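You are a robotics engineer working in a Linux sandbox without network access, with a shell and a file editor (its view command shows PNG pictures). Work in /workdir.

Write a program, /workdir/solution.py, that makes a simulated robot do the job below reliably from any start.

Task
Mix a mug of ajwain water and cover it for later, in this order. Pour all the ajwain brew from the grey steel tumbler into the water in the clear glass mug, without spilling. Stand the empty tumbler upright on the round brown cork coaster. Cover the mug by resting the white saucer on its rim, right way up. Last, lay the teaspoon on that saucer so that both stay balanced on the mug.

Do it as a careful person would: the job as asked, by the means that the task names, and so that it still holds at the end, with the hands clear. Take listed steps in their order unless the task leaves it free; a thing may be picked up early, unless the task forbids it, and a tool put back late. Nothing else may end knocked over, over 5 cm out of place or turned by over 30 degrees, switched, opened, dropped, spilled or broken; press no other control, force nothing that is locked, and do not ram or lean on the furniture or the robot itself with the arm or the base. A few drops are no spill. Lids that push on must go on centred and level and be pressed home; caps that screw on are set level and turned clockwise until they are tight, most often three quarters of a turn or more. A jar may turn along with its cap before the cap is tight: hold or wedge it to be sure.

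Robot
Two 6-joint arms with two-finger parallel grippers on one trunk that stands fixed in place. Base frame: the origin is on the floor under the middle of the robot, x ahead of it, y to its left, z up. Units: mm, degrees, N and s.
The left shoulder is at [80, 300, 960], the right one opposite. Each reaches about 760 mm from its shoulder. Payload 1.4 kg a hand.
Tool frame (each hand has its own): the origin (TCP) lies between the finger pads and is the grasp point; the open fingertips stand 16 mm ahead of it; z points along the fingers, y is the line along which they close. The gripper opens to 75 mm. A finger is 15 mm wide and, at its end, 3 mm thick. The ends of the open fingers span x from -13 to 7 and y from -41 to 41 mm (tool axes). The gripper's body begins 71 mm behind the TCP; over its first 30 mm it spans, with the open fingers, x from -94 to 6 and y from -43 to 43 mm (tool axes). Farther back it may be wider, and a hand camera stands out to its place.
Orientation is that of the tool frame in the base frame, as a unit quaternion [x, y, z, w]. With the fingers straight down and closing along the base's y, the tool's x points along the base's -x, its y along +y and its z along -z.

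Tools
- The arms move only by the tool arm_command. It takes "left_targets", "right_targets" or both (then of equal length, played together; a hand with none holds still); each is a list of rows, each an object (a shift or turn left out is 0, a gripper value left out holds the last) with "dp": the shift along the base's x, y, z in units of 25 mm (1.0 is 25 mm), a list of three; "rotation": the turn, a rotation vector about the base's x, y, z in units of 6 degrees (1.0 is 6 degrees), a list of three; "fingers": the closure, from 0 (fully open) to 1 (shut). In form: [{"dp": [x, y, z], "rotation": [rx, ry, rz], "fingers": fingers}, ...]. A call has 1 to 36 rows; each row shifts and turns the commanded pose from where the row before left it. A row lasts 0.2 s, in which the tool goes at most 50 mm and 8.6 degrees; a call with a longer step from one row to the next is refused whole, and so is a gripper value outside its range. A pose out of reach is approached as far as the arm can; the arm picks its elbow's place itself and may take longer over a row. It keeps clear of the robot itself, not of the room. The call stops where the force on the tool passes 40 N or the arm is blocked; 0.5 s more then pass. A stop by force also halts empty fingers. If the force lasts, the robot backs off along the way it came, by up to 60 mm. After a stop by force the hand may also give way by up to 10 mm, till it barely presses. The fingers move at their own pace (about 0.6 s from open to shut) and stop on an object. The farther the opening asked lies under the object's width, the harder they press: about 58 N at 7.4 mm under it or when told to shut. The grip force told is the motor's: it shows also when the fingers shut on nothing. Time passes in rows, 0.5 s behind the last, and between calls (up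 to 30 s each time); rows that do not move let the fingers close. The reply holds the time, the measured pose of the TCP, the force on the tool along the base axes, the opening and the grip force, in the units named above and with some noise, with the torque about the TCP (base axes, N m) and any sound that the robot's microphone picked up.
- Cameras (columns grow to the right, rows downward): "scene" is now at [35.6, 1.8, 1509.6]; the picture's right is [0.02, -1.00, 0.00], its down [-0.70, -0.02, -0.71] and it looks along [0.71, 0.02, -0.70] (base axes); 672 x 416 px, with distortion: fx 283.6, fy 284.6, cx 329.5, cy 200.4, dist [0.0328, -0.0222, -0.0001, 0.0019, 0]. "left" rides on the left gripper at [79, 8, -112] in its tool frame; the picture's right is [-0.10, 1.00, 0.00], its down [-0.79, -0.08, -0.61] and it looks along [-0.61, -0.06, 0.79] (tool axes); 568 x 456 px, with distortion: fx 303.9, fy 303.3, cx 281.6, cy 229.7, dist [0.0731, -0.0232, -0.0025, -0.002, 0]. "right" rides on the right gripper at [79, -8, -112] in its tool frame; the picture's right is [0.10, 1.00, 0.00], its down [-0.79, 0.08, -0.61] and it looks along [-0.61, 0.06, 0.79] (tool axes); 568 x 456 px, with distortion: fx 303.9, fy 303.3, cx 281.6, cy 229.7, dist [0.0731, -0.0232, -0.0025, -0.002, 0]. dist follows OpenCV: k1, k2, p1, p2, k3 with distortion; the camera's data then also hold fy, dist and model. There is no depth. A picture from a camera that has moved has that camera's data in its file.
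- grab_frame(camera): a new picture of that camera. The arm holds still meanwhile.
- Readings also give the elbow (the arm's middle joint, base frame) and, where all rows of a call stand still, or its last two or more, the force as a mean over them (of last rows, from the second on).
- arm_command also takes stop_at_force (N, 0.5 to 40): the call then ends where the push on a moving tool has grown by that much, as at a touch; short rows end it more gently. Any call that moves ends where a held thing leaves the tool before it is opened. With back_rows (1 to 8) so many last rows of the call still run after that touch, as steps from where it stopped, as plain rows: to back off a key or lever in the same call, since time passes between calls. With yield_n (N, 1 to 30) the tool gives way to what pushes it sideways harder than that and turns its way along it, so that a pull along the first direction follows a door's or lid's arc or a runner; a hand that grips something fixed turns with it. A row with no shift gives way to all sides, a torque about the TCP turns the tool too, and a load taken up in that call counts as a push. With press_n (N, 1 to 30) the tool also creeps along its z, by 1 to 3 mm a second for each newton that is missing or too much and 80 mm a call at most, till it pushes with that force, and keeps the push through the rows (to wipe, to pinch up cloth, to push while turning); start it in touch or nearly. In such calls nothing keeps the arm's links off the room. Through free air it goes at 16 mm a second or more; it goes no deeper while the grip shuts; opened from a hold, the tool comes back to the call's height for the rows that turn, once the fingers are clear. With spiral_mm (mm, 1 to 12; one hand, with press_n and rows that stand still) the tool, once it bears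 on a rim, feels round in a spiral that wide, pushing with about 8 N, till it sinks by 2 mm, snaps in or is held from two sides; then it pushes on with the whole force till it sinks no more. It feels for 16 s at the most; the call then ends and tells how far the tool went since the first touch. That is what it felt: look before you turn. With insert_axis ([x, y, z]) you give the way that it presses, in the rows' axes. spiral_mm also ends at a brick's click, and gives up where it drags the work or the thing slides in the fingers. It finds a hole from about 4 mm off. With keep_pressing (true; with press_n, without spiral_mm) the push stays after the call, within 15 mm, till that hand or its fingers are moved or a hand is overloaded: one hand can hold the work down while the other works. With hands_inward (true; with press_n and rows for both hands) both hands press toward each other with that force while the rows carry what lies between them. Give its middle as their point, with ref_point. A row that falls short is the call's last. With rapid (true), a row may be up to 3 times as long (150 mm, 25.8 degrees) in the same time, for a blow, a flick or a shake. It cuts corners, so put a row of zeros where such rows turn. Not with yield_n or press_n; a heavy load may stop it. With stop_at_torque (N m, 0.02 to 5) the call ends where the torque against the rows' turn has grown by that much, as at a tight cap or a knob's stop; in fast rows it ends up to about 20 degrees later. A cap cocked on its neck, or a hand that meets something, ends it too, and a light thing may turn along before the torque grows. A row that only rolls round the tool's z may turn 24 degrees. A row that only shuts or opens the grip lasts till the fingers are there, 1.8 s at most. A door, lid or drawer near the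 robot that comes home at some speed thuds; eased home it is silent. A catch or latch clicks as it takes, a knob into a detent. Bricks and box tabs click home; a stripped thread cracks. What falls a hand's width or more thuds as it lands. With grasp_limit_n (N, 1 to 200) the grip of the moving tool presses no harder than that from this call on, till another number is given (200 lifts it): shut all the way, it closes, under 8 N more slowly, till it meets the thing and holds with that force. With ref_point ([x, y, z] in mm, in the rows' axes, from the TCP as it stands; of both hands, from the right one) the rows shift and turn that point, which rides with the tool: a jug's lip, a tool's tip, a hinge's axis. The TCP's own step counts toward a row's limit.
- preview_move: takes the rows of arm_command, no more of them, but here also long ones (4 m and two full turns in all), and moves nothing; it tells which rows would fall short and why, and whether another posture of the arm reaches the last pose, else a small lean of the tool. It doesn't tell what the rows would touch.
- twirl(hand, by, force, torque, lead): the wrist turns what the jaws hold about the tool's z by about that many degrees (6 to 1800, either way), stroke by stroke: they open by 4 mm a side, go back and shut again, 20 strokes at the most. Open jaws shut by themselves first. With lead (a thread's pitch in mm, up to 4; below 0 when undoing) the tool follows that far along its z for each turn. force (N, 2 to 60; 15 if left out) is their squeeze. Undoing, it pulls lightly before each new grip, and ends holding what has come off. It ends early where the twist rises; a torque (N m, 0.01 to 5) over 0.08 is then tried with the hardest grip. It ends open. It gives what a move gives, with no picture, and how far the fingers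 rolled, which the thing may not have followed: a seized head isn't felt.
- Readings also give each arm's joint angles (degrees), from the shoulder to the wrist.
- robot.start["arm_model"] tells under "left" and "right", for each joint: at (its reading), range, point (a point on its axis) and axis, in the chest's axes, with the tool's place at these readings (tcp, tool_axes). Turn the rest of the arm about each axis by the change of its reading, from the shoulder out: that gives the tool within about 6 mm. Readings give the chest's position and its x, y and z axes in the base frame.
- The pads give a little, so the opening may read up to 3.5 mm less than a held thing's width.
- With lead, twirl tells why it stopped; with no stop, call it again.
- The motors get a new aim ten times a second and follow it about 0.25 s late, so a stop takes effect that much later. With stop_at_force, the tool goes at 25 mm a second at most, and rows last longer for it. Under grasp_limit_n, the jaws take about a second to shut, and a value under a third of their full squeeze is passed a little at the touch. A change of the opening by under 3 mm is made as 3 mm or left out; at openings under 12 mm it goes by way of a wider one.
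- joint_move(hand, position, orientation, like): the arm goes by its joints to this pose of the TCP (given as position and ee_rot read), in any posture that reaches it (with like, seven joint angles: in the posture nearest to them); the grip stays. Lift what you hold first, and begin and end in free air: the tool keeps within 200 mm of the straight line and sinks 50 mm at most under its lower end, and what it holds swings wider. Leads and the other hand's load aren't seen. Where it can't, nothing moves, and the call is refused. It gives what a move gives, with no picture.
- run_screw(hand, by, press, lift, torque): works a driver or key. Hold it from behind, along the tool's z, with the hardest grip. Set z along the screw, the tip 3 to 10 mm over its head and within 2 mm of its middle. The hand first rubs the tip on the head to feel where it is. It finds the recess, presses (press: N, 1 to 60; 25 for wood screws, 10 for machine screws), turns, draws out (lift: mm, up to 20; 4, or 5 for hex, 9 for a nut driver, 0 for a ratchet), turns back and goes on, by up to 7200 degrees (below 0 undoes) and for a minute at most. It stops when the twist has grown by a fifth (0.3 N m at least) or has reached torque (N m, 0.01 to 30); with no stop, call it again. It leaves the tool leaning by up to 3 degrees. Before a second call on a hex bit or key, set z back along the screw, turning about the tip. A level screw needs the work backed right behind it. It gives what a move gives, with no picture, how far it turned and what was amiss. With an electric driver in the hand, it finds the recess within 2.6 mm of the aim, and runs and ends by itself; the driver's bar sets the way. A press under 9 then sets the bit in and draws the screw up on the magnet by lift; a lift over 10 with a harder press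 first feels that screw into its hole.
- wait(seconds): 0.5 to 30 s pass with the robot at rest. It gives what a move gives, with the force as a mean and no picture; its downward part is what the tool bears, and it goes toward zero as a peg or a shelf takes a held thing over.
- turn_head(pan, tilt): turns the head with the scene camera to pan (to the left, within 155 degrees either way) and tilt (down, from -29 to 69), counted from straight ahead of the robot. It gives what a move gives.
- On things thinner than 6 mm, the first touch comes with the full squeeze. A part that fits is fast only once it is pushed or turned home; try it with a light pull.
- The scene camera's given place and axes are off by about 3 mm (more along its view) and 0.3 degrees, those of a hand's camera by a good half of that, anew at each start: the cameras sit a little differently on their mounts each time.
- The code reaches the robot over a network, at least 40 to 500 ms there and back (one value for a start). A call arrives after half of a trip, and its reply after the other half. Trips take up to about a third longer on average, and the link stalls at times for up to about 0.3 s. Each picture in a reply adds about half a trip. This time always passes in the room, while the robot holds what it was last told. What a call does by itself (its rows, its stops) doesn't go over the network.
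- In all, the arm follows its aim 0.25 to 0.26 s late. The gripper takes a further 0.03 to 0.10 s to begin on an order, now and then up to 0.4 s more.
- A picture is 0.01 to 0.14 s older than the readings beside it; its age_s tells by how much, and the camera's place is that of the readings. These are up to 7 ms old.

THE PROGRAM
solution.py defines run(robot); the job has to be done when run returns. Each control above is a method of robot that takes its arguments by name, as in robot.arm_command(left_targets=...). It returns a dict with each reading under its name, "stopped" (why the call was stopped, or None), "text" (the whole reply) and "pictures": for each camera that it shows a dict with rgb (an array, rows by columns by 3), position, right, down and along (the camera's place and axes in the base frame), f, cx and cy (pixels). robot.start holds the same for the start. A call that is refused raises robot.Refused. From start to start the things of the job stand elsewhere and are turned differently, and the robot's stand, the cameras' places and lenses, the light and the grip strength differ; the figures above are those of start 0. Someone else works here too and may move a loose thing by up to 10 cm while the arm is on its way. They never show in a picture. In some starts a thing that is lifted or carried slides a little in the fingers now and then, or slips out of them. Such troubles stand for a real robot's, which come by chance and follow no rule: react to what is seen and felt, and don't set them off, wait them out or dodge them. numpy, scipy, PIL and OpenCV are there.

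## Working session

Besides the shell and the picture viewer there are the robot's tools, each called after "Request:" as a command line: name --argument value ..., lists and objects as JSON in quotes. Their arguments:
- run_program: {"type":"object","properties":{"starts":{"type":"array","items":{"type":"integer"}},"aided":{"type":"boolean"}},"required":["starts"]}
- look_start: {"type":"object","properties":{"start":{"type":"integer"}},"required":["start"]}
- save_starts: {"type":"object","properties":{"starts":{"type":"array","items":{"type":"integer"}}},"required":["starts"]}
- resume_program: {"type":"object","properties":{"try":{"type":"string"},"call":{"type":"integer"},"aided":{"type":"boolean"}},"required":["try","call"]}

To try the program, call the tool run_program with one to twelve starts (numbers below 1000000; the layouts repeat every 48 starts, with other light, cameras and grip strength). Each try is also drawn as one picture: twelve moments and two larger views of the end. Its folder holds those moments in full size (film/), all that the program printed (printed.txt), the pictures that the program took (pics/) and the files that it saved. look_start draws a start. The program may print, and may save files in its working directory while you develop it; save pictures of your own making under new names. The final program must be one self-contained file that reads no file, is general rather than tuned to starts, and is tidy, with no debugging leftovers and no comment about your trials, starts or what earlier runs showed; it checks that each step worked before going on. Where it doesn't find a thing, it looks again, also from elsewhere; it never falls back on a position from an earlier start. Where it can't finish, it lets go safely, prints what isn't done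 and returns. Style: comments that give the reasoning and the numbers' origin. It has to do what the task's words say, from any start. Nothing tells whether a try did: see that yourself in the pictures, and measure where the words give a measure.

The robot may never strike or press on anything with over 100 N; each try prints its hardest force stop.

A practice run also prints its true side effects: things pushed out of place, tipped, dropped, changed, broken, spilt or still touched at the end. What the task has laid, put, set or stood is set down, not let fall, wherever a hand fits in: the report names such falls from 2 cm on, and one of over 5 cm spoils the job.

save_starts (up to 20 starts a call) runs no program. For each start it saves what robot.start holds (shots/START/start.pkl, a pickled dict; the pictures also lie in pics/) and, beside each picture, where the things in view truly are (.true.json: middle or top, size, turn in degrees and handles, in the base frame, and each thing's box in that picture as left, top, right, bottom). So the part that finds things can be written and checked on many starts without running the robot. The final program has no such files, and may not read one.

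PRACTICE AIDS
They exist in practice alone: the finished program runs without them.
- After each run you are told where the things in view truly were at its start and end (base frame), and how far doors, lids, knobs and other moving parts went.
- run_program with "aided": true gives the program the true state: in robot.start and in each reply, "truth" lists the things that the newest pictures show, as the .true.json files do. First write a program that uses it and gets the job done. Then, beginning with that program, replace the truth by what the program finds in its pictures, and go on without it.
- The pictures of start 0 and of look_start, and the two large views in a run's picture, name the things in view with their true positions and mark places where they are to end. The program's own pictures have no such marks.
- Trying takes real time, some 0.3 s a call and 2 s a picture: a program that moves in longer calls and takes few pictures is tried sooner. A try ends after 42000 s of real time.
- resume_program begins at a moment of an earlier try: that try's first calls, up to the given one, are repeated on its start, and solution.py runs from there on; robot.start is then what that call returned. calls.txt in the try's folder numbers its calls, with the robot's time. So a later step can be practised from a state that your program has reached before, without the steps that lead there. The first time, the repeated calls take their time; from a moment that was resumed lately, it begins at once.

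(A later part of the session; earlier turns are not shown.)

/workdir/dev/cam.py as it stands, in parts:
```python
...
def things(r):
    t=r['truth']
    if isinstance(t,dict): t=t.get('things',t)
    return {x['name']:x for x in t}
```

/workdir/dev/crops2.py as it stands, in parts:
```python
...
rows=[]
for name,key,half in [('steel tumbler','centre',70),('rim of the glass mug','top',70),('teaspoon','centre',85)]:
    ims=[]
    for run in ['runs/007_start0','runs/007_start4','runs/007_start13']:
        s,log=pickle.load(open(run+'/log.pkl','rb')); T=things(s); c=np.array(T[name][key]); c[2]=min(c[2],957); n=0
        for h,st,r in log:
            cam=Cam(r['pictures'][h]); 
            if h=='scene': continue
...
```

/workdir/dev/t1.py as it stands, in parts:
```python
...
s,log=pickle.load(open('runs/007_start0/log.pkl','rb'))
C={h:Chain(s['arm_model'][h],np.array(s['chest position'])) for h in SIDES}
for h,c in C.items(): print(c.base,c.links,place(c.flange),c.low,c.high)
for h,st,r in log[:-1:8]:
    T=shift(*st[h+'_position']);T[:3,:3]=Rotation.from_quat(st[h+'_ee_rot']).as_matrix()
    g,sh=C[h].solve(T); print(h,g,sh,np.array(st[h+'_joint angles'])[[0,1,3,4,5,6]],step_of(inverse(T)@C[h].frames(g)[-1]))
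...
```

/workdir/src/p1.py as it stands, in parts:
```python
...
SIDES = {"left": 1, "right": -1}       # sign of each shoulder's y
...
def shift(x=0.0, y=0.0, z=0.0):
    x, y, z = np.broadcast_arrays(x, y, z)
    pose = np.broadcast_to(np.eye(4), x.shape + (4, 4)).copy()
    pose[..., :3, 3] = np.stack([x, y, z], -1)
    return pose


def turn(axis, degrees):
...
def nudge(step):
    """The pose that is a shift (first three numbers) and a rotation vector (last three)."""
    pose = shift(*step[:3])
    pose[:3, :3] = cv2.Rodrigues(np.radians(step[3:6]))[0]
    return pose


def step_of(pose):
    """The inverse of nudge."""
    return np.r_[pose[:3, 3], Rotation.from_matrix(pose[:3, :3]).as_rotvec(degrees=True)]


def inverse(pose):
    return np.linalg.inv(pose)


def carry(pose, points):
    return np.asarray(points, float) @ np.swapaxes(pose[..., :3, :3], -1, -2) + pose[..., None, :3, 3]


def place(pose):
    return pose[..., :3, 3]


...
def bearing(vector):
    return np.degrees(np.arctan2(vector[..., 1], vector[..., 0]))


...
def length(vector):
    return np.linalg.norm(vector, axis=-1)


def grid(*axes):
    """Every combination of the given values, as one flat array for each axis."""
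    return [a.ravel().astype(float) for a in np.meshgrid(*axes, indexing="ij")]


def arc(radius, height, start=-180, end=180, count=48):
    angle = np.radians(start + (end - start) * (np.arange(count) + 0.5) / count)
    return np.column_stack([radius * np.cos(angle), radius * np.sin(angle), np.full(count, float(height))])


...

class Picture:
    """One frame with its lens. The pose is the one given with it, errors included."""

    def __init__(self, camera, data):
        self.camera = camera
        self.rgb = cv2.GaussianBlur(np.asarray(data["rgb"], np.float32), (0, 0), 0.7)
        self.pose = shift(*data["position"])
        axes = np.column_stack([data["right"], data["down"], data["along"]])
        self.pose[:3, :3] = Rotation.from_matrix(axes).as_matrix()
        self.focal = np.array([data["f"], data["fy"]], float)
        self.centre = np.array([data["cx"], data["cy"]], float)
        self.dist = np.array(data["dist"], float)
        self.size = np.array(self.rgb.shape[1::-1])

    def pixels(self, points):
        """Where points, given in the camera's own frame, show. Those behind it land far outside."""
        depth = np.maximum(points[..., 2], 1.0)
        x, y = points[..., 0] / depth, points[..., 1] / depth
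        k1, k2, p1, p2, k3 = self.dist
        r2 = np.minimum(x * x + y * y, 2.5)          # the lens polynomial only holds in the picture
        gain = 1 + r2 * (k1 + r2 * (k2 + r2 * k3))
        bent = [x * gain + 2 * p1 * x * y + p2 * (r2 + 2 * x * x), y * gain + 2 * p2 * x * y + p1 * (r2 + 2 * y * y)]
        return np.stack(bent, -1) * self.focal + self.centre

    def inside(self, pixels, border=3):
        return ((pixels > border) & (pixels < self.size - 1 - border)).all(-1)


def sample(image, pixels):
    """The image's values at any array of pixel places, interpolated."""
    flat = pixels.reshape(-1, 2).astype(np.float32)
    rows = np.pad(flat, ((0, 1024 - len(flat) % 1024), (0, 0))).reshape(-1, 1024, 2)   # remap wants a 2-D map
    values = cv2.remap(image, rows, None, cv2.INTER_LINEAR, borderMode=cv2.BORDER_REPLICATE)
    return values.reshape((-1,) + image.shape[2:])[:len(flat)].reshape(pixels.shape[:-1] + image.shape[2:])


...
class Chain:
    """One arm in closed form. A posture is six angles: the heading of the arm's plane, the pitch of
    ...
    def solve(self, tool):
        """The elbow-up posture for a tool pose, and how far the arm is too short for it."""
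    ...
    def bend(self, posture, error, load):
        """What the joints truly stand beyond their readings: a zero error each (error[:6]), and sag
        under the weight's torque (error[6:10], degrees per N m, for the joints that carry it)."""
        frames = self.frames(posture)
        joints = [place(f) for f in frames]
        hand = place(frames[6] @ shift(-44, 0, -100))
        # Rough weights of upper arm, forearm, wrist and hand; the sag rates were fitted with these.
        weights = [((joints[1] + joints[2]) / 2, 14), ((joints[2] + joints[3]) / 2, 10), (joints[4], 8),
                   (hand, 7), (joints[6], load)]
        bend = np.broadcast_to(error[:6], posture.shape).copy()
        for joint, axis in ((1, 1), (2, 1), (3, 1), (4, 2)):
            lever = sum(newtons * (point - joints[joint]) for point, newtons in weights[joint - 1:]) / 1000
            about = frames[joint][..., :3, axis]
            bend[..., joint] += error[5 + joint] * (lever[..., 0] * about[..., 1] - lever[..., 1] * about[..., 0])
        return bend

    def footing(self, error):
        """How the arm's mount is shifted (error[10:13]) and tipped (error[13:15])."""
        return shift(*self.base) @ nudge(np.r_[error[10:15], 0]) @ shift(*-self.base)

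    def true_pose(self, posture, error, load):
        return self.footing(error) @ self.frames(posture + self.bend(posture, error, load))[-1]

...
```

View /workdir/dev/t.png

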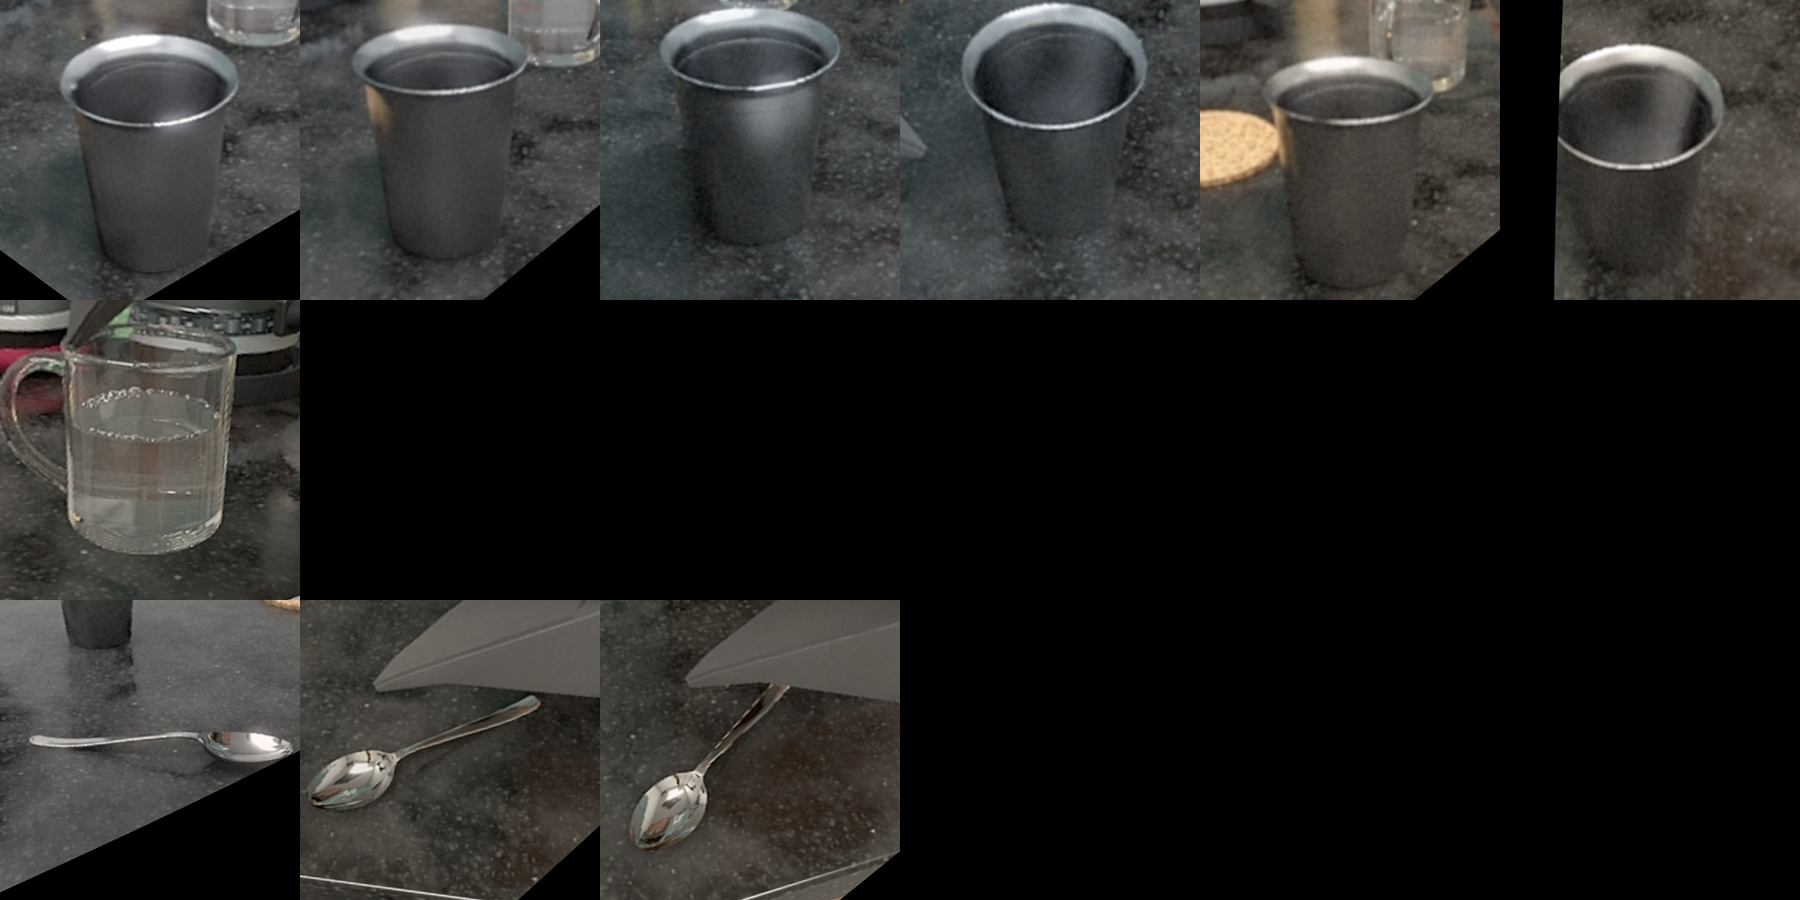

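```bash
cd /workdir; python - <<'E'
import re
s=open('src/p1.py').read()
s=s.replace('''    pose = shift(*step[:3])
    pose[:3, :3] = cv2.Rodrigues(np.radians(step[3:6]))[0]
    return pose
''','''    step = np.asarray(step, float)
    pose = shift(step[..., 0], step[..., 1], step[..., 2])
    pose[..., :3, :3] = Rotation.from_rotvec(step[..., 3:6], degrees=True).as_matrix()
    return pose
''')
s=s.replace('''    return np.r_[pose[:3, 3], Rotation.from_matrix(pose[:3, :3]).as_rotvec(degrees=True)]''','''    return np.concatenate([place(pose), Rotation.from_matrix(pose[..., :3, :3]).as_rotvec(degrees=True)], -1)''')
s=s.replace('''        bend = np.broadcast_to(error[:6], posture.shape).copy()''','''        bend = error[..., :6] + 0 * posture''')
s=s.replace('''            bend[..., joint] += error[5 + joint] * (lever[..., 0] * about[..., 1] - lever[..., 1] * about[..., 0])''','''            torque = lever[..., 0] * about[..., 1] - lever[..., 1] * about[..., 0]
            bend[..., joint] += error[..., 5 + joint] * torque''')
s=s.replace('''        return shift(*self.base) @ nudge(np.r_[error[10:15], 0]) @ shift(*-self.base)''','''        return shift(*self.base) @ nudge(error[..., 10:16] * [1, 1, 1, 1, 1, 0]) @ shift(*-self.base)''')
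open('src/p1.py','w').write(s)
E
cat > src/p2.py <<'E'


# ---------------------------------------------------------------- what things look like

# Each thing's frame stands on its foot; the teaspoon's x runs from handle to bowl. For keeping clear
# and for what hides what, a thing is a few upright drums: (place along x, radius, height).
DRUMS = {
    "saucer": [(0, 75, 20)],
    "coaster": [(0, 50, 6)],
    "tumbler": [(0, 38, 93)],
    "mug": [(0, 39, 90)],
    "teaspoon": [(x, 12, 14) for x in range(-66, 20, 17)] + [(42, 17, 15), (58, 17, 15)],
}
# The teaspoon from handle end to bowl tip: x, half width, height of the edge.
SPOON = np.array([[-74, 3, 3], [-68, 5.5, 3], [-45, 4.5, 5], [-20, 3.2, 10], [5, 2.5, 13], [22, 2.8, 12],
                  [28, 7, 10], [35, 13, 10], [47, 16, 10], [60, 14, 10], [70, 8, 10], [74, 2, 10]], float)


def ring(radius, height, start=-180, end=180, count=72):
    """Points on a level circle, and the way out of the thing at each."""
    return arc(radius, height, start, end, count), arc(1, 0, start, end, count), arc(1, 0, start + 90, end + 90, count)


def flanks(x, half_width, height):
    """Points on two mirrored lines, the way out of the thing at each, and the lines' direction."""
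    lines = [np.column_stack(np.broadcast_arrays(x, side * half_width, height)) for side in (1, -1)]
    along = np.vstack([np.gradient(line, axis=0) for line in lines])
    return np.vstack(lines), np.repeat([[0, 1, 0], [0, -1, 0]], len(lines[0]), 0), along / length(along)[:, None]


def outline(name, eye):
    """The edges of a thing that show from a place (in its frame): points, outward, along."""
    if name == "teaspoon":
        x = np.r_[np.linspace(-70, 22, 20), np.linspace(28, 73, 16)]
        return flanks(x, np.interp(x, SPOON[:, 0], SPOON[:, 1]), np.interp(x, SPOON[:, 0], SPOON[:, 2]))
    distance = max(length(eye[:2]), 45.0)
    if name == "saucer":
        edges = [ring(74.9, 18.8)]
    elif name == "coaster":
        edges = [ring(49.7, 5.7, -90, 90, 36), ring(49.7, 1.0, 90, 270, 36)]
    elif name == "tumbler":
        edges = [ring(38.0, 93.0)]
    else:
        grazed = np.arcsin(38.5 / distance)          # the sides show where the sight lines graze the wall
        edges = [ring(38.0, 1.5, 105, 255, 30), ring(38.8, 89.5, -80, 80, 20),
                 flanks(-38.5 * np.sin(grazed), 38.5 * np.cos(grazed), np.linspace(8, 84, 16))]
    away = turn("z", bearing(-eye))
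    return [carry(away, np.vstack(part)) for part in zip(*edges)]


def blocks(opening, side):
    """The hand as six-sided blocks in the tool frame, each given by its corners."""
    def block(*faces):
        return [[x, y, z] for xs, ys, z in faces for x in xs for y in ys]

    parts = [block(((-94, 6), (-50, 50), -71), ((-94, 6), (-50, 50), -101)),                     # body
             block(((-80, -8), (-36, 36), -101), ((-80, -8), (-36, 36), -200)),                  # wrist
             block(*[((66, 92), (8 * side - 13, 8 * side + 13), z) for z in (-108, -136)])]      # camera
    for sign in (1, -1):                             # a finger is a wedge that flares at its root
        tip, waist, root = [((x, 7), sign * (opening / 2 + np.array([0, thick])), z)
                            for x, thick, z in ((-6, 3, 16), (-50, 19, -48), (-94, 25, -70))]
        parts += [block(tip, waist), block(waist, root)]
    return np.array(parts, float)


# ---------------------------------------------------------------- where everything is

class World:
    """One Kalman filter over all that is unknown: the errors of both arms and of the scene camera,
    and the pose of each thing. Every picture refines them together, by the outlines that it shows."""

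    ARM_MEAN = [0] * 6 + [0.04, 0.15, 0.15, 0.8] + [0, 0, 0, 0, -0.5] + [0] * 6
    # Joint zeros, sag rates, mount shift and tilt (see Chain), then the hand camera's seat.
    ARM_SPREAD = [1, 1.2, 1.8, 3, 2, 3, 0.02, 0.07, 0.15, 0.25, 14, 7, 7, 0.6, 0.6] + [1.7] * 3 + [0.18] * 3
    SCENE_SPREAD = [3, 3, 5, 0.3, 0.3, 0.3]
    PLAY = [0.5] * 3 + [0.12] * 3                    # what the arm model leaves unexplained in one picture

    def __init__(self, start):
        names = ["scene", "play", *DRUMS]
        self.slots = {"left": np.arange(21), "right": np.arange(21, 42), "blur": np.array([42])}
        self.slots.update({name: 43 + 6 * k + np.arange(6) for k, name in enumerate(names)})
        size = 43 + 6 * len(names)
        self.state, self.cov = np.zeros(size), np.zeros((size, size))
        self.reset("scene", self.SCENE_SPREAD)
        self.chain, self.posture, self.opening, self.load, self.seat = {}, {}, {}, {}, {}
        for hand in SIDES:
            self.reset(hand, self.ARM_SPREAD, self.ARM_MEAN)
            self.chain[hand] = Chain(start["arm_model"][hand], np.array(start["chest position"]))
            self.seat[hand] = inverse(read_pose(start, hand)) @ Picture(hand, start["pictures"][hand]).pose
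            self.load[hand] = 0.0
        self.anchor, self.holder = {}, {}            # a known thing's pose, in the room or in its holder
        self.read(start)

    def read(self, reply):
        for hand in SIDES:
            if hand + "_position" in reply:
                self.posture[hand] = self.chain[hand].solve(read_pose(reply, hand))[0]
                self.opening[hand] = reply[hand + "_grip_width"]

    def reset(self, key, spread, mean=0.0):
        slots = self.slots[key]
        self.state[slots] = mean
        self.cov[slots] = self.cov[:, slots] = 0
        self.cov[slots, slots] = np.square(spread)

    def put(self, name, pose, spread, holder=None):
        """Takes a thing to be at this pose in the room; from now on it rides with its holder."""
        self.anchor[name] = inverse(self.tool(holder)) @ pose if holder else pose
        self.holder[name] = holder
        self.reset(name, spread)

    def part(self, key, state=None):
        return (self.state if state is None else state)[..., self.slots[key]]

    def tool(self, hand, state=None):
        return self.chain[hand].true_pose(self.posture[hand], self.part(hand, state), self.load[hand])

    def grip(self, name, state=None):
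        """A thing's pose in its holder."""
        return self.anchor[name] @ nudge(self.part(name, state))

    def pose(self, name, state=None):
        holder = self.holder[name]
        return self.tool(holder, state) @ self.grip(name, state) if holder else self.grip(name, state)

    def eye(self, picture, state=None):
        if picture.camera == "scene":
            return picture.pose @ nudge(self.part("scene", state))
        seat = self.seat[picture.camera] @ nudge(self.part(picture.camera, state)[..., 15:])
        return self.tool(picture.camera, state) @ seat @ nudge(self.part("play", state))

    def body(self, hand, posture, opening):
        """Corners of the blocks of a hand and its arm, for one posture or a stack of them."""
        chain, error = self.chain[hand], self.part(hand)
        frames = chain.frames(posture + chain.bend(posture, error, self.load[hand]))
        links = [[[x, y, z] for x in (0, span) for y in (-33, 33) for z in (-33, 33)] for span in chain.links[1:]]
        parts = [(frames[6], block) for block in blocks(opening, SIDES[hand])] + list(zip(frames[1:4], links))
        return np.stack([carry(chain.footing(error) @ frame, block) for frame, block in parts], -3)

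    def gap(self, name, points):
        """How far points are from a thing."""
        local = carry(inverse(self.pose(name)), points)
        gaps = []
        for x, radius, height in DRUMS[name]:
            out = np.hypot(local[..., 0] - x, local[..., 1]) - radius
            up = np.abs(local[..., 2] - height / 2) - height / 2
            gaps.append(np.hypot(np.maximum(out, 0), np.maximum(up, 0)) + np.minimum(np.maximum(out, up), 0))
        return np.min(gaps, 0)

    # ------------------------------------------------------------ pictures

    def develop(self, camera, data):
        """A picture, with the part of it marked that the arms leave free."""
        picture = Picture(camera, data)
        self.reset("play", self.PLAY)
        picture.free = np.ones(picture.rgb.shape[:2], np.uint8)
        to_camera = inverse(self.eye(picture))
        for hand in SIDES:
            for corners in carry(to_camera, self.body(hand, self.posture[hand], self.opening[hand])):
                if corners[:, 2].min() > 5:
                    cv2.fillConvexPoly(picture.free, cv2.convexHull(picture.pixels(corners).astype(np.int32)), 0)
        picture.free = cv2.erode(picture.free, np.ones((13, 13))).astype(np.float32)
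        return picture

    def visible(self, picture, name, points):
        """Which points in the room show in the picture, unhidden by arms and other things."""
        eye = self.eye(picture)
        pixels = picture.pixels(carry(inverse(eye), points))
        shows = picture.inside(pixels, 6) & (sample(picture.free, pixels) > 0.5)
        sight = place(eye) - points
        reach = np.minimum(np.arange(8, 300, 8)[:, None], length(sight)) / length(sight)
        for other in self.anchor:
            if other != name:
                shows &= self.gap(other, points + reach[..., None] * sight).min(0) > 0
        return shows

    def project(self, picture, name, state):
        """A thing's outline in the picture: pixels, outward normals, and how the pixels move with the state."""
        states = state + 0.01 * np.vstack([np.zeros(len(state)), np.eye(len(state))])
        seen = inverse(self.eye(picture, states)) @ self.pose(name, states)
        points, outward, along = outline(name, place(inverse(seen[0])))
        pixels = picture.pixels(carry(seen, points))
        out, tangent = (picture.pixels(carry(seen[0], points + 0.1 * way)) - pixels[0] for way in (outward, along))
        normals = tangent[:, ::-1] * [1, -1] / (length(tangent)[:, None] + 1e-9)
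        normals *= np.sign((normals * out).sum(1))[:, None]
        pixels += self.part("blur", states)[..., None] * normals
        return points, pixels[0], normals, (pixels[1:] - pixels[0]) / 0.01

    def fit(self, picture, name):
        """Fits a thing's outline to the picture, and keeps what that tells if it fits well.
        True: seen. False: not where it should be. None: too little of it is in view to say."""
        self.reset("blur", 0.35)                     # glare widens a bright thing by a part of a pixel
        image = picture.shade(name)
        points, pixels, normals, slopes = self.project(picture, name, self.state)
        shows = self.visible(picture, name, carry(self.pose(name), points))
        if shows.mean() < 0.4:
            return None

        # First the whole outline is slid over the range in which it may lie.
        drift = slopes[:, shows].mean(1)
        doubt = drift.T @ self.cov @ drift + np.eye(2)
        slides = np.column_stack(grid(*[np.linspace(-3.5, 3.5, 29)] * 2))
        cost = 0.004 * (slides ** 2).sum(1)
        slides = slides @ np.linalg.cholesky(doubt).T
        width = np.clip(0.3 * np.sqrt(doubt.trace()), 1.5, 5)
        spots = pixels[shows] + slides[:, None]
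        steps = sample(image, spots - width * normals[shows]) - sample(image, spots + width * normals[shows])
        slide = slides[np.argmax(np.clip(steps, -0.3, 1).mean(1) - cost)]
        state = self.state + self.cov @ drift @ np.linalg.solve(doubt, slide)

        # Then each point is drawn to the strongest edge across it, within a shrinking range.
        for reach in np.maximum(2.5 * width * 0.65 ** np.arange(6), 2.0):
            points, pixels, normals, slopes = self.project(picture, name, state)
            shows = self.visible(picture, name, carry(self.eye(picture) @ inverse(self.eye(picture, state))
                                                      @ self.pose(name, state), points))
            offsets = np.arange(-reach - 1, reach + 1.1, 0.25)
            profile = sample(image, pixels[:, None] + normals[:, None] * offsets[:, None])
            steps, offsets = profile[:, :-8] - profile[:, 8:], offsets[4:-4]
            best = steps.argmax(1)
            miss = offsets[best]
            found = shows & (steps.max(1) > 0.2) & (best > 0) & (best < len(offsets) - 1)
            weights = found / (1 + (2 * miss / reach) ** 4)
            rows = (slopes * normals).sum(-1).T
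            pull = self.cov @ rows.T * weights
            damping = np.eye(len(state)) + pull @ rows
            state = self.state + np.linalg.solve(damping, pull @ (miss + rows @ (state - self.state)))
        if shows.mean() < 0.4:
            return None
        self.last = (found & (np.abs(miss) < 1.3)).sum() / shows.sum(), shows, pixels, found, miss, state
        if (found & (np.abs(miss) < 1.3)).sum() < 0.6 * shows.sum():
            return False
        self.state, self.cov = state, np.linalg.solve(damping, self.cov)
        return True
E
python - <<'E'
s=open('/workdir/src/p1.py').read()
s=s.replace('''class Picture:''','''def read_pose(reply, hand):
    pose = shift(*reply[hand + "_position"])
    pose[:3, :3] = Rotation.from_quat(reply[hand + "_ee_rot"]).as_matrix()
    return pose


class Picture:''')
s=s.replace('''        self.size = np.array(self.rgb.shape[1::-1])
''','''        self.size = np.array(self.rgb.shape[1::-1])
        self.grey = np.log(self.rgb + 10).mean(2)    # logarithms: the same contrast in any light
        self.warmth = np.log((self.rgb[..., 0] + 10) / (self.rgb[..., 2] + 10))

    def shade(self, name):
        """The image in which a thing stands out from the dark worktop, by about 1 or more."""
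        if name == "saucer":
            return self.rgb.mean(2) / 100
        if name == "coaster":
            return (self.rgb[..., 0] - self.rgb[..., 2]) / 50
        return self.grey * (2 if name == "tumbler" else 3)
''')
open('/workdir/src/p1.py','w').write(s)
E
cat > dev/lib.py <<'E'
import sys,pickle,time,json,glob,os
src=''.join(open(f'/workdir/src/p{i}.py').read() for i in (1,2,3,4) if os.path.exists(f'/workdir/src/p{i}.py'))
open('/tmp/sol.py','w').write(src)
exec(compile(src,'/tmp/sol.py','exec'))
np.set_printoptions(precision=2,suppress=True,linewidth=200)
TN={'saucer':'saucer','coaster':'coaster','tumbler':'steel tumbler','mug':'rim of the glass mug','teaspoon':'teaspoon'}
def truth(lst):
    T={t['name']:t for t in lst}; o={}
    for n,k in TN.items():
        if k in T:
            c=T[k].get('centre') or T[k]['top']; z=T[k]['foot_top_z'][0] if 'foot_top_z' in T[k] else c[2]-90
            o[n]=shift(c[0],c[1],z)@turn('z',T[k]['yaw'] if n=='teaspoon' else 0)
    return o
def shot(s):
    return pickle.load(open(f'/workdir/shots/{s}/start.pkl','rb')), truth(json.load(open(f'/workdir/shots/{s}/pics/000_scene.true.json'))['things'])
def draw(w,pic,names=None,z=1):
    im=np.clip(255*(pic.rgb[...,::-1]/255)**.7,0,255).astype(np.uint8); im[pic.free<.5]//=2; im[...,0][pic.free<.5]+=30
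    im=cv2.resize(im,None,fx=z,fy=z,interpolation=cv2.INTER_CUBIC)
    for n in names or w.anchor:
        pts,px,_,_=w.project(pic,n,w.state); v=w.visible(pic,n,carry(w.pose(n),pts))
        for p,k in zip(px,v):
            if abs(p).max()<2000: cv2.circle(im,tuple(int(round((a+.5)*z-.5)) for a in p),1,(0,255,0) if k else (0,0,255),-1)
    return im
def mosaic(ims,n,out='/workdir/dev/t.png'):
    h=max(i.shape[0] for i in ims);w=max(i.shape[1] for i in ims)
    ims=[cv2.copyMakeBorder(i,0,h-i.shape[0],0,w-i.shape[1],0) for i in ims]
    while len(ims)%n: ims.append(np.zeros_like(ims[0]))
    cv2.imwrite(out,np.vstack([np.hstack(ims[i:i+n]) for i in range(0,len(ims),n)]))
E
cat > dev/b1.py <<'E'
from lib import *
run=sys.argv[1]
s,log=pickle.load(open(run+'/log.pkl','rb')); T=truth(s['truth']); w=World(s); rng=np.random.default_rng(0)
for n in T: w.put(n,T[n]@shift(*rng.normal(0,4,2)),[8,8,.3,.1,.1,5 if n=='teaspoon' else 0])
def look(c,data):
    t=time.time(); pic=w.develop(c,data); o=c[:5].ljust(6)
    for n in DRUMS:
        r=w.fit(pic,n); e=place(w.pose(n))-place(T[n])
        o+=' | %s %s %5.1f %5.1f'%(n[:3],'      ' if r is None else '%s%.2f '%('+' if r else '-',w.last[0]),e[0],e[1])
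    print(o,'%.2f'%(time.time()-t)); return pic
ims=[draw(w,look('scene',s['pictures']['scene']))]
for k,(h,st,r) in enumerate(log):
    if k%24>=10: continue
    w.read(st); pic=look(h,r['pictures'][h])
    if k%24<4: ims.append(draw(w,pic))
for h in SIDES: print(w.part(h))
mosaic(ims[:9],3)
E
python dev/b1.py runs/007_start0
```

```text
scene  | sau +1.00   -0.2   5.2 | coa +1.00   -1.4   4.0 | tum +0.97   -3.1   2.2 | mug +0.95    0.4   5.0 | tea +0.81    2.5   3.0 0.17
left   | sau +1.00    2.2   4.3 | coa +0.88   -0.3   3.8 | tum +1.00   -2.1   2.4 | mug +0.77    0.2   4.8 | tea          1.8   2.4 0.24
left   | sau +1.00    1.1   4.2 | coa +1.00   -1.9   3.7 | tum +0.74   -1.1   3.3 | mug +0.78    0.8   4.8 | tea +0.69    0.6   1.8 0.28
left   | sau +1.00    2.8   2.2 | coa +1.00    0.2   4.8 | tum +1.00   -0.1   3.6 | mug +0.89    2.3   4.2 | tea          0.4   2.1 0.25
left   | sau          2.8   2.5 | coa +0.99   -0.1   4.7 | tum +0.86   -0.2   3.5 | mug +0.88    2.3   4.1 | tea          0.4   1.7 0.24
left   | sau +1.00    2.8   2.3 | coa +1.00   -0.4   4.3 | tum +1.00   -0.3   3.3 | mug +0.82    2.2   4.0 | tea          0.4   1.8 0.31
left   | sau          2.7   2.2 | coa +1.00   -0.4   4.4 | tum +1.00   -0.2   3.4 | mug          2.0   4.1 | tea          0.2   1.8 0.18
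left   | sau +1.00    2.4   2.3 | coa +0.98   -0.8   4.4 | tum +0.90   -0.2   3.4 | mug +0.86    2.1   4.0 | tea          0.2   1.7 0.30
left   | sau          2.4   2.2 | coa +0.94   -0.7   4.5 | tum +1.00   -0.2   3.4 | mug          2.0   4.0 | tea          0.2   1.7 0.18
left   | sau +1.00    2.3   2.2 | coa         -0.9   4.4 | tum +1.00   -0.2   3.3 | mug +0.89    1.9   3.9 | tea +0.86    0.0   1.8 0.29
left   | sau +1.00    2.5   2.1 | coa +0.90   -0.9   4.3 | tum +1.00   -0.2   3.3 | mug +0.76    2.0   3.9 | tea          0.0   1.8 0.31
right  | sau +1.00    3.0   2.6 | coa +1.00   -0.6   4.8 | tum +0.71    0.3   3.6 | mug +0.90    2.5   4.3 | tea          0.5   2.3 0.30
right  | sau          2.6   3.1 | coa +1.00   -0.3   4.9 | tum -0.31    0.5   3.9 | mug          2.4   4.3 | tea          0.2   2.8 0.18
right  | sau          2.3   3.3 | coa         -0.3   4.9 | tum +0.94    0.6   3.5 | mug          2.7   4.5 | tea          0.9   2.7 0.12
right  | sau +1.00    2.9   3.5 | coa         -0.6   4.9 | tum +0.89    0.6   3.5 | mug +1.00    2.7   4.5 | tea          0.9   2.7 0.24
right  | sau          2.8   3.6 | coa         -0.5   4.8 | tum +0.96    0.6   3.4 | mug +0.90    2.7   4.5 | tea          1.0   2.7 0.18
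right  | sau          2.8   3.5 | coa         -0.4   4.7 | tum +0.92    0.6   3.4 | mug +0.98    2.7   4.5 | tea          1.0   2.7 0.18
right  | sau          2.8   3.6 | coa +0.98   -0.5   4.8 | tum +0.74    0.6   3.5 | mug +0.83    2.5   4.6 | tea          0.9   2.9 0.24
right  | sau          2.6   3.8 | coa +1.00   -0.5   4.8 | tum +0.86    0.6   3.4 | mug -0.58    2.5   4.6 | tea          0.9   2.8 0.24
right  | sau +1.00    2.6   3.8 | coa +0.97   -0.5   4.8 | tum +0.79    0.6   3.5 | mug +0.91    2.5   4.6 | tea          0.9   2.9 0.30
right  | sau          2.6   3.8 | coa +1.00   -0.5   4.8 | tum +0.81    0.6   3.5 | mug          2.5   4.6 | tea          0.9   2.8 0.18
scene  | sau +1.00    2.5   3.8 | coa +1.00   -0.6   4.7 | tum +1.00    0.1   3.4 | mug +0.95    2.0   4.6 | tea +0.85    0.9   2.7 0.22
[ 0.8   0.16  0.08 -0.38 -0.96  2.7   0.03  0.16  0.06  0.69 -0.99 -1.08  4.68  0.2  -0.61 -0.76 -0.77  0.93 -0.   -0.03  0.01]
[ -0.53   0.57  -1.49  -4.56   1.35   0.68   0.05   0.19   0.14   0.69 -21.6    1.85   6.58   0.04  -0.24   0.85  -1.12  -1.6    0.14   0.13   0.06]
```

View /workdir/dev/t.png

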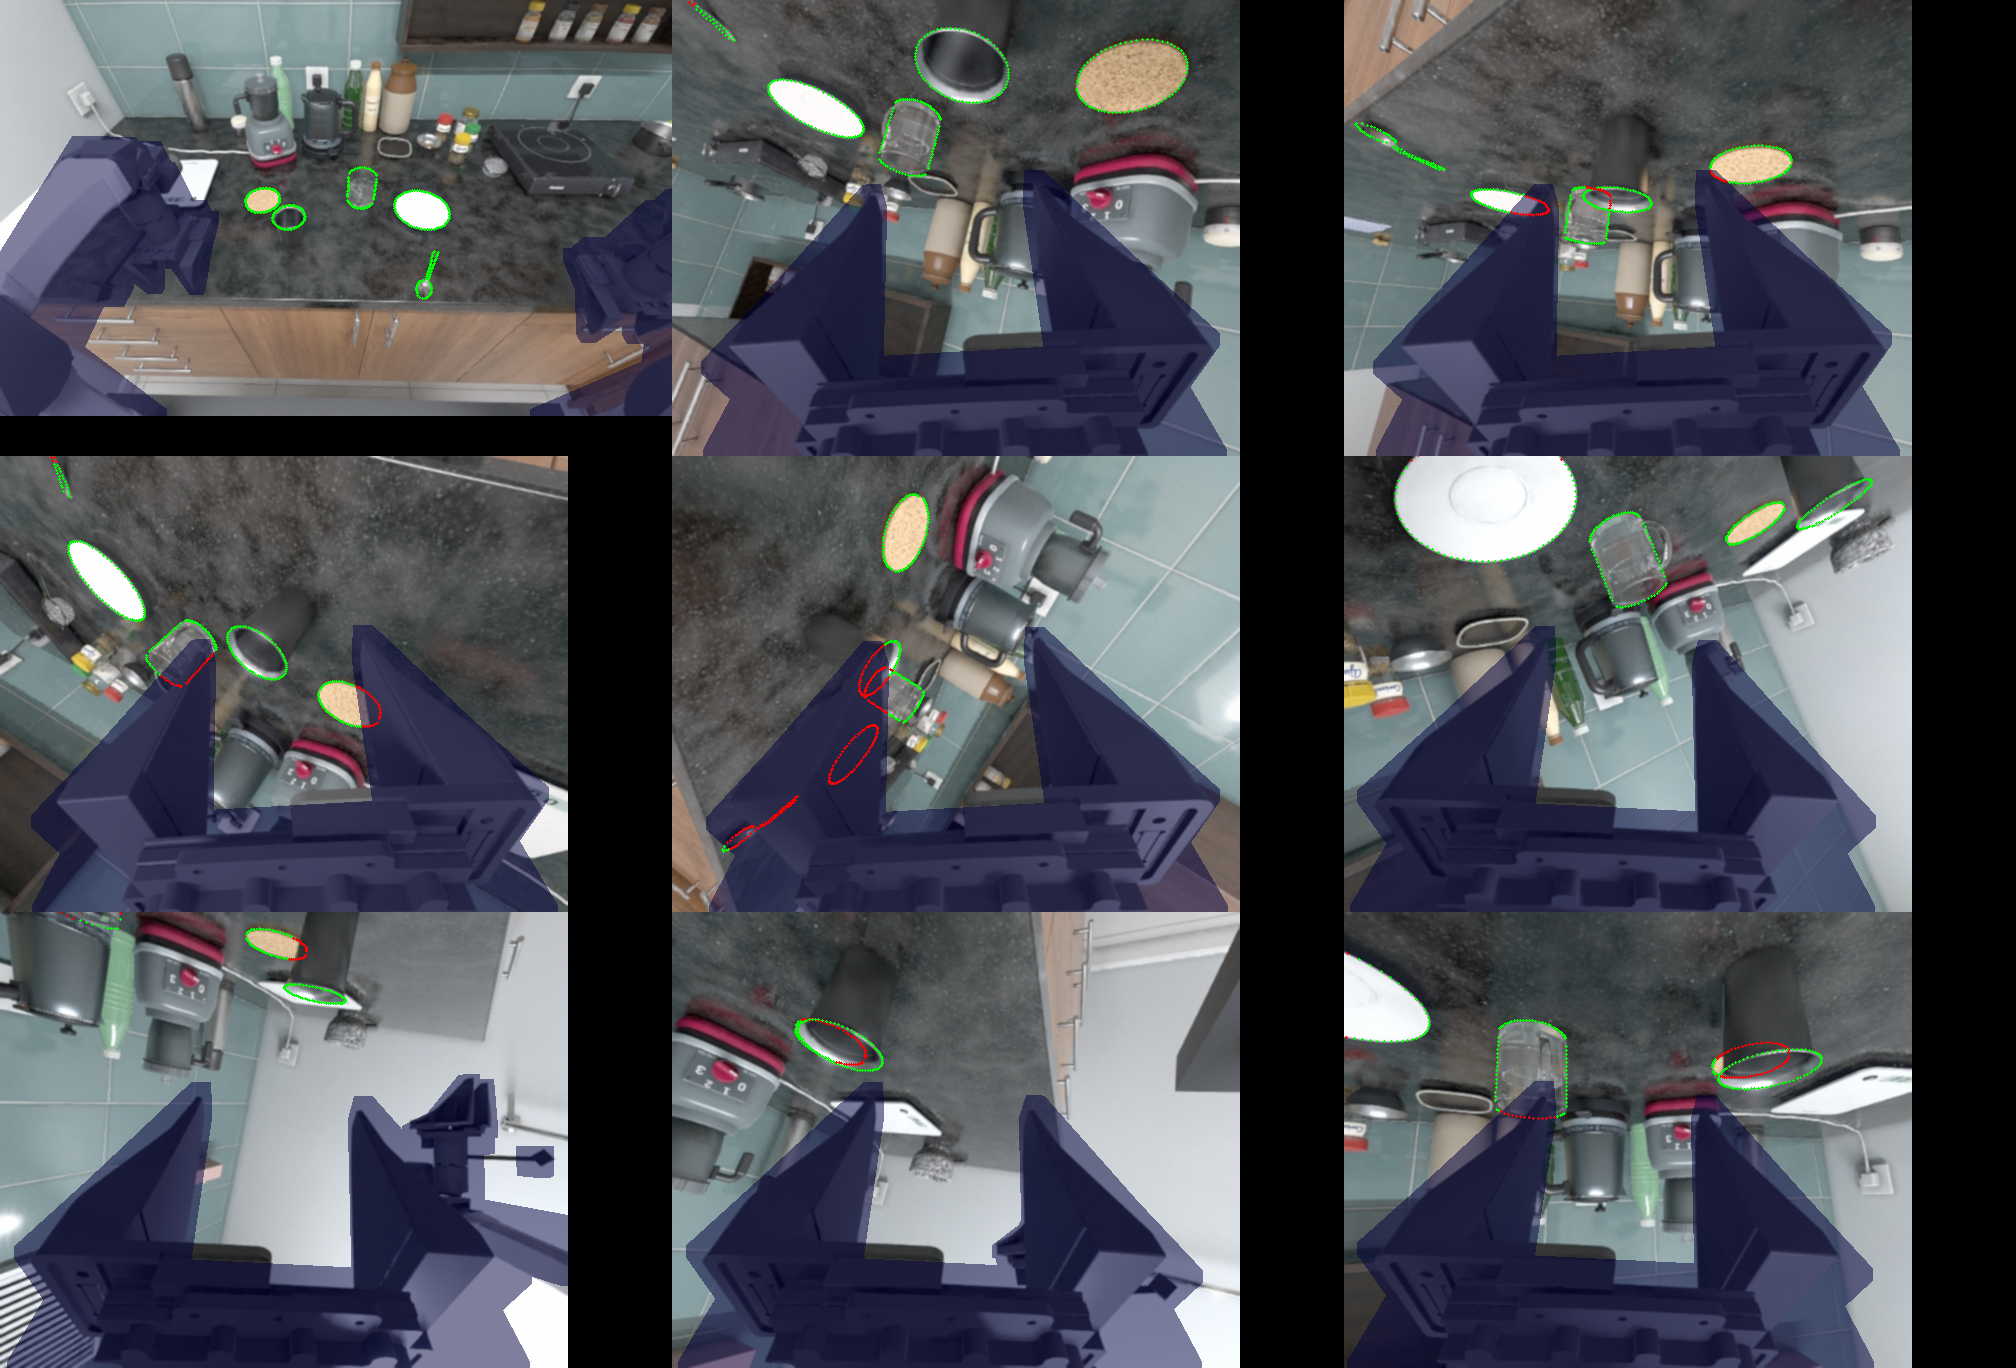

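```bash
cd /workdir; python dev/b1.py runs/007_start4 | cut -c1-150; python dev/b1.py runs/007_start13 | cut -c1-150
```

```text
scene  | sau +1.00    0.2   0.9 | coa +1.00   -0.3   1.9 | tum +0.92   -2.8  -0.2 | mug +0.93    1.0   2.6 | tea +0.99    1.1  -0.5 0.19
left   | sau +1.00    0.2   1.3 | coa +0.90   -1.1   1.9 | tum         -2.8   0.2 | mug +0.91    0.9   2.2 | tea +0.90    0.9  -0.3 0.25
left   | sau +1.00   -0.6   1.8 | coa +0.98   -1.6   2.4 | tum +1.00   -2.9   1.1 | mug +0.65   -1.2   2.1 | tea +0.96    0.4  -0.1 0.30
left   | sau +1.00   -0.5   1.5 | coa +1.00   -2.7   2.3 | tum +1.00   -3.2   0.7 | mug +0.91   -1.8   1.8 | tea +1.00    0.3  -0.3 0.30
left   | sau +1.00   -0.8   1.5 | coa         -3.5   1.8 | tum +0.95   -3.4   0.6 | mug         -1.9   1.7 | tea +0.86    0.2  -0.5 0.20
left   | sau         -0.7   1.4 | coa +1.00   -4.0   1.5 | tum         -3.8   0.2 | mug +0.87   -1.7   1.4 | tea          0.3  -1.0 0.15
left   | sau +1.00   -0.1   0.8 | coa +1.00   -4.2   1.3 | tum +1.00   -3.8   0.2 | mug +0.86   -1.8   1.3 | tea          0.2  -1.0 0.25
left   | sau         -0.1   0.6 | coa +1.00   -4.1   1.5 | tum +1.00   -3.8   0.2 | mug         -2.2   1.3 | tea         -0.1  -1.0 0.15
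left   | sau +1.00   -0.9   0.9 | coa +0.97   -4.6   1.6 | tum +1.00   -3.8   0.3 | mug +0.83   -2.4   1.6 | tea         -0.3  -0.8 0.25
left   | sau +1.00   -1.0   1.0 | coa +0.89   -4.7   1.7 | tum +0.96   -3.8   0.3 | mug +0.85   -2.1   1.6 | tea         -0.2  -0.7 0.25
left   | sau         -1.1   1.2 | coa         -4.5   1.8 | tum +0.93   -3.8   0.4 | mug -0.53   -2.1   1.5 | tea         -0.2  -0.8 0.15
right  | sau         -1.0   1.0 | coa +1.00   -4.5   1.8 | tum +0.92   -3.9   0.1 | mug         -2.2   1.2 | tea         -0.3  -1.0 0.15
right  | sau         -1.1   0.7 | coa +1.00   -4.8   1.6 | tum +0.96   -3.9   0.1 | mug +0.96   -1.9   1.0 | tea +0.81   -0.4  -0.9 0.25
right  | sau         -0.7   0.6 | coa +1.00   -4.3   1.9 | tum +0.97   -3.8   0.4 | mug +1.00   -1.1   1.2 | tea +0.79   -0.4  -0.4 0.25
right  | sau         -0.7   1.0 | coa +0.98   -4.2   2.1 | tum +0.92   -3.7   0.5 | mug         -1.3   1.3 | tea         -0.4  -0.4 0.15
right  | sau +1.00   -0.5   0.9 | coa +0.96   -4.3   2.1 | tum +0.90   -3.8   0.6 | mug +0.96   -1.5   1.3 | tea +0.96   -0.4  -0.6 0.30
right  | sau         -0.3   0.4 | coa +1.00   -4.5   2.1 | tum +0.74   -3.8   0.6 | mug +0.91   -1.4   1.2 | tea         -0.4  -0.7 0.20
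right  | sau         -0.3   0.2 | coa +0.99   -4.5   2.0 | tum +0.74   -3.9   0.6 | mug         -1.5   1.2 | tea         -0.5  -0.7 0.15
right  | sau         -0.5   0.2 | coa +0.92   -4.5   2.1 | tum +0.62   -3.9   0.7 | mug         -1.4   1.2 | tea         -0.5  -0.6 0.15
right  | sau +1.00   -0.9   0.8 | coa +1.00   -4.6   2.1 | tum         -3.9   0.7 | mug +0.87   -1.6   1.3 | tea +0.94   -0.6  -0.5 0.25
right  | sau         -0.3   0.1 | coa +1.00   -4.6   2.0 | tum -0.54   -3.8   0.6 | mug +0.77   -1.5   1.3 | tea         -0.5  -0.6 0.20
scene  | sau +1.00   -0.4   0.0 | coa +1.00   -4.7   2.0 | tum +0.90   -4.2   0.7 | mug +0.88   -2.0   1.3 | tea +0.99   -1.0  -0.5 0.18
[ 0.01 -0.34 -0.23  1.38  1.39  1.38  0.05  0.17  0.13  0.72  2.05 -3.56  2.88  0.27 -0.36  0.27  0.38  0.86 -0.14 -0.19 -0.15]
[-0.2   0.77  0.01  0.77  0.61 -0.37  0.04  0.1   0.14  0.94  1.98 -2.56  6.44 -0.2  -0.67 -0.1   0.19  3.92 -0.1  -0.09 -0.07]
scene  | sau +1.00   -2.1   0.8 | coa +1.00   -2.0   0.1 | tum +0.78   -5.0  -1.1 | mug +0.88    1.0   2.8 | tea +0.75    1.0  -1.6 0.19
left   | sau +1.00    2.4   1.9 | coa +0.97    1.2   2.0 | tum +1.00   -3.2   0.0 | mug +0.89    0.0   2.7 | tea          0.4  -1.8 0.26
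left   | sau +1.00    1.4   1.7 | coa +1.00   -1.5   1.6 | tum +0.81   -2.7   0.6 | mug +0.83    0.3   2.5 | tea -0.57    0.1  -1.8 0.31
left   | sau +1.00    1.2   1.3 | coa         -1.3   1.7 | tum +0.76   -2.6   0.3 | mug +0.80    0.4   2.1 | tea +0.89    0.2  -2.8 0.26
left   | sau +1.00    1.9   0.7 | coa +1.00   -0.9   1.6 | tum +0.83   -2.3   0.9 | mug +0.93    0.2   1.9 | tea -0.47   -0.0  -2.7 0.31
left   | sau          1.5   0.7 | coa +1.00   -1.5   1.5 | tum +0.81   -2.3   0.8 | mug +0.89    0.7   1.6 | tea -0.59    0.1  -3.1 0.25
left   | sau +1.00    2.0   0.2 | coa +0.94   -1.6   1.3 | tum +0.90   -2.4   0.8 | mug +0.61    0.4   1.7 | tea         -0.1  -3.0 0.27
left   | sau          1.6   0.3 | coa +0.95   -1.8   1.5 | tum +0.89   -2.3   0.9 | mug          0.0   1.8 | tea         -0.3  -2.9 0.15
left   | sau +1.00    1.0   0.5 | coa +1.00   -2.2   1.8 | tum +0.81   -2.3   1.0 | mug +0.69    0.0   1.9 | tea         -0.4  -2.9 0.26
left   | sau          1.0   0.5 | coa +0.93   -2.3   1.9 | tum +0.95   -2.1   1.1 | mug         -0.2   2.0 | tea         -0.6  -2.8 0.15
left   | sau +1.00    0.5   0.7 | coa         -2.5   2.1 | tum +1.00   -2.2   1.1 | mug +0.88   -0.2   2.0 | tea +0.67   -0.5  -2.2 0.25
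right  | sau          0.5   0.5 | coa +0.92   -2.4   1.7 | tum +0.82   -2.4   0.8 | mug +0.78   -0.5   1.7 | tea +0.94   -1.3  -1.4 0.25
right  | sau         -0.2   0.7 | coa +1.00   -2.5   2.2 | tum -0.53   -2.0   1.3 | mug +0.84    0.4   1.6 | tea         -1.1  -1.5 0.21
right  | sau          0.6   0.4 | coa +0.91   -2.3   2.3 | tum +0.82   -1.8   1.3 | mug +0.98    0.6   1.8 | tea         -0.9  -1.3 0.21
right  | sau +1.00    1.0   0.4 | coa +1.00   -2.6   2.3 | tum +0.88   -2.0   1.1 | mug +0.98    0.4   1.8 | tea +0.87   -1.1  -1.3 0.31
right  | sau          0.7   0.8 | coa +0.99   -2.7   2.5 | tum -0.47   -1.9   1.2 | mug +0.91    0.6   1.9 | tea         -1.0  -1.3 0.21
right  | sau +0.82    0.9   0.8 | coa +0.91   -2.7   2.5 | tum +0.68   -1.9   1.2 | mug +0.86    0.6   2.0 | tea +0.87   -1.0  -1.2 0.31
right  | sau          0.9   0.9 | coa         -2.7   2.5 | tum +0.94   -1.9   1.3 | mug +0.81    0.5   2.0 | tea         -1.0  -1.3 0.21
right  | sau          0.9   0.9 | coa +1.00   -2.6   2.6 | tum +0.90   -1.9   1.3 | mug +0.89    0.8   2.0 | tea +0.82   -1.1  -1.0 0.26
right  | sau          1.1   0.8 | coa +0.90   -2.6   2.4 | tum +0.80   -1.7   1.1 | mug +0.85    0.6   1.9 | tea         -1.2  -1.0 0.21
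right  | sau +1.00    0.8   0.7 | coa +1.00   -2.6   2.3 | tum +0.71   -1.7   1.1 | mug +0.88    0.5   1.8 | tea         -1.2  -1.1 0.27
scene  | sau +1.00    0.8   0.7 | coa +1.00   -2.6   2.3 | tum +0.76   -2.1   1.1 | mug +0.84    0.0   1.8 | tea +0.82   -1.7  -0.8 0.19
[  0.44  -0.03  -0.7   -2.46  -0.52  -0.08   0.04   0.14   0.15   0.73 -14.98   0.18   3.97   0.13  -0.2   -0.17   0.01  -0.12   0.05  -0.03  -0.02]
[-0.02  0.11 -0.41  2.58  1.09 -4.48  0.02  0.13  0.09  1.01  9.84 -2.11  3.15 -0.14  0.09  0.7   1.11 -2.36  0.04  0.12  0.05]
```

```bash
cd /workdir; cat > dev/b2.py <<'E'
from lib import *
ims=[]
for s in range(0,60):
    d,T=shot(s); w=World(d); pic=w.develop('scene',d['pictures']['scene'])
    a=np.linspace(-100,100,150); X=np.stack(np.broadcast_arrays(a[None,:],a[:65*2:2,None]*0+np.linspace(-45,45,65)[:,None],8),-1).astype(float)
    uv=pic.pixels(carry(inverse(pic.pose)@T['teaspoon'],X.reshape(-1,3))).reshape(65,150,2)
    im=sample(pic.rgb,uv); im=np.clip(255*(im[...,::-1]/255)**.6,0,255).astype(np.uint8); im=cv2.resize(im,None,fx=1.6,fy=1.6,interpolation=cv2.INTER_CUBIC)
    cv2.putText(im,str(s),(2,12),0,.45,(0,255,255)); ims.append(im)
mosaic(ims,6)
E
python dev/b2.py
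```

```text
(no output)
```

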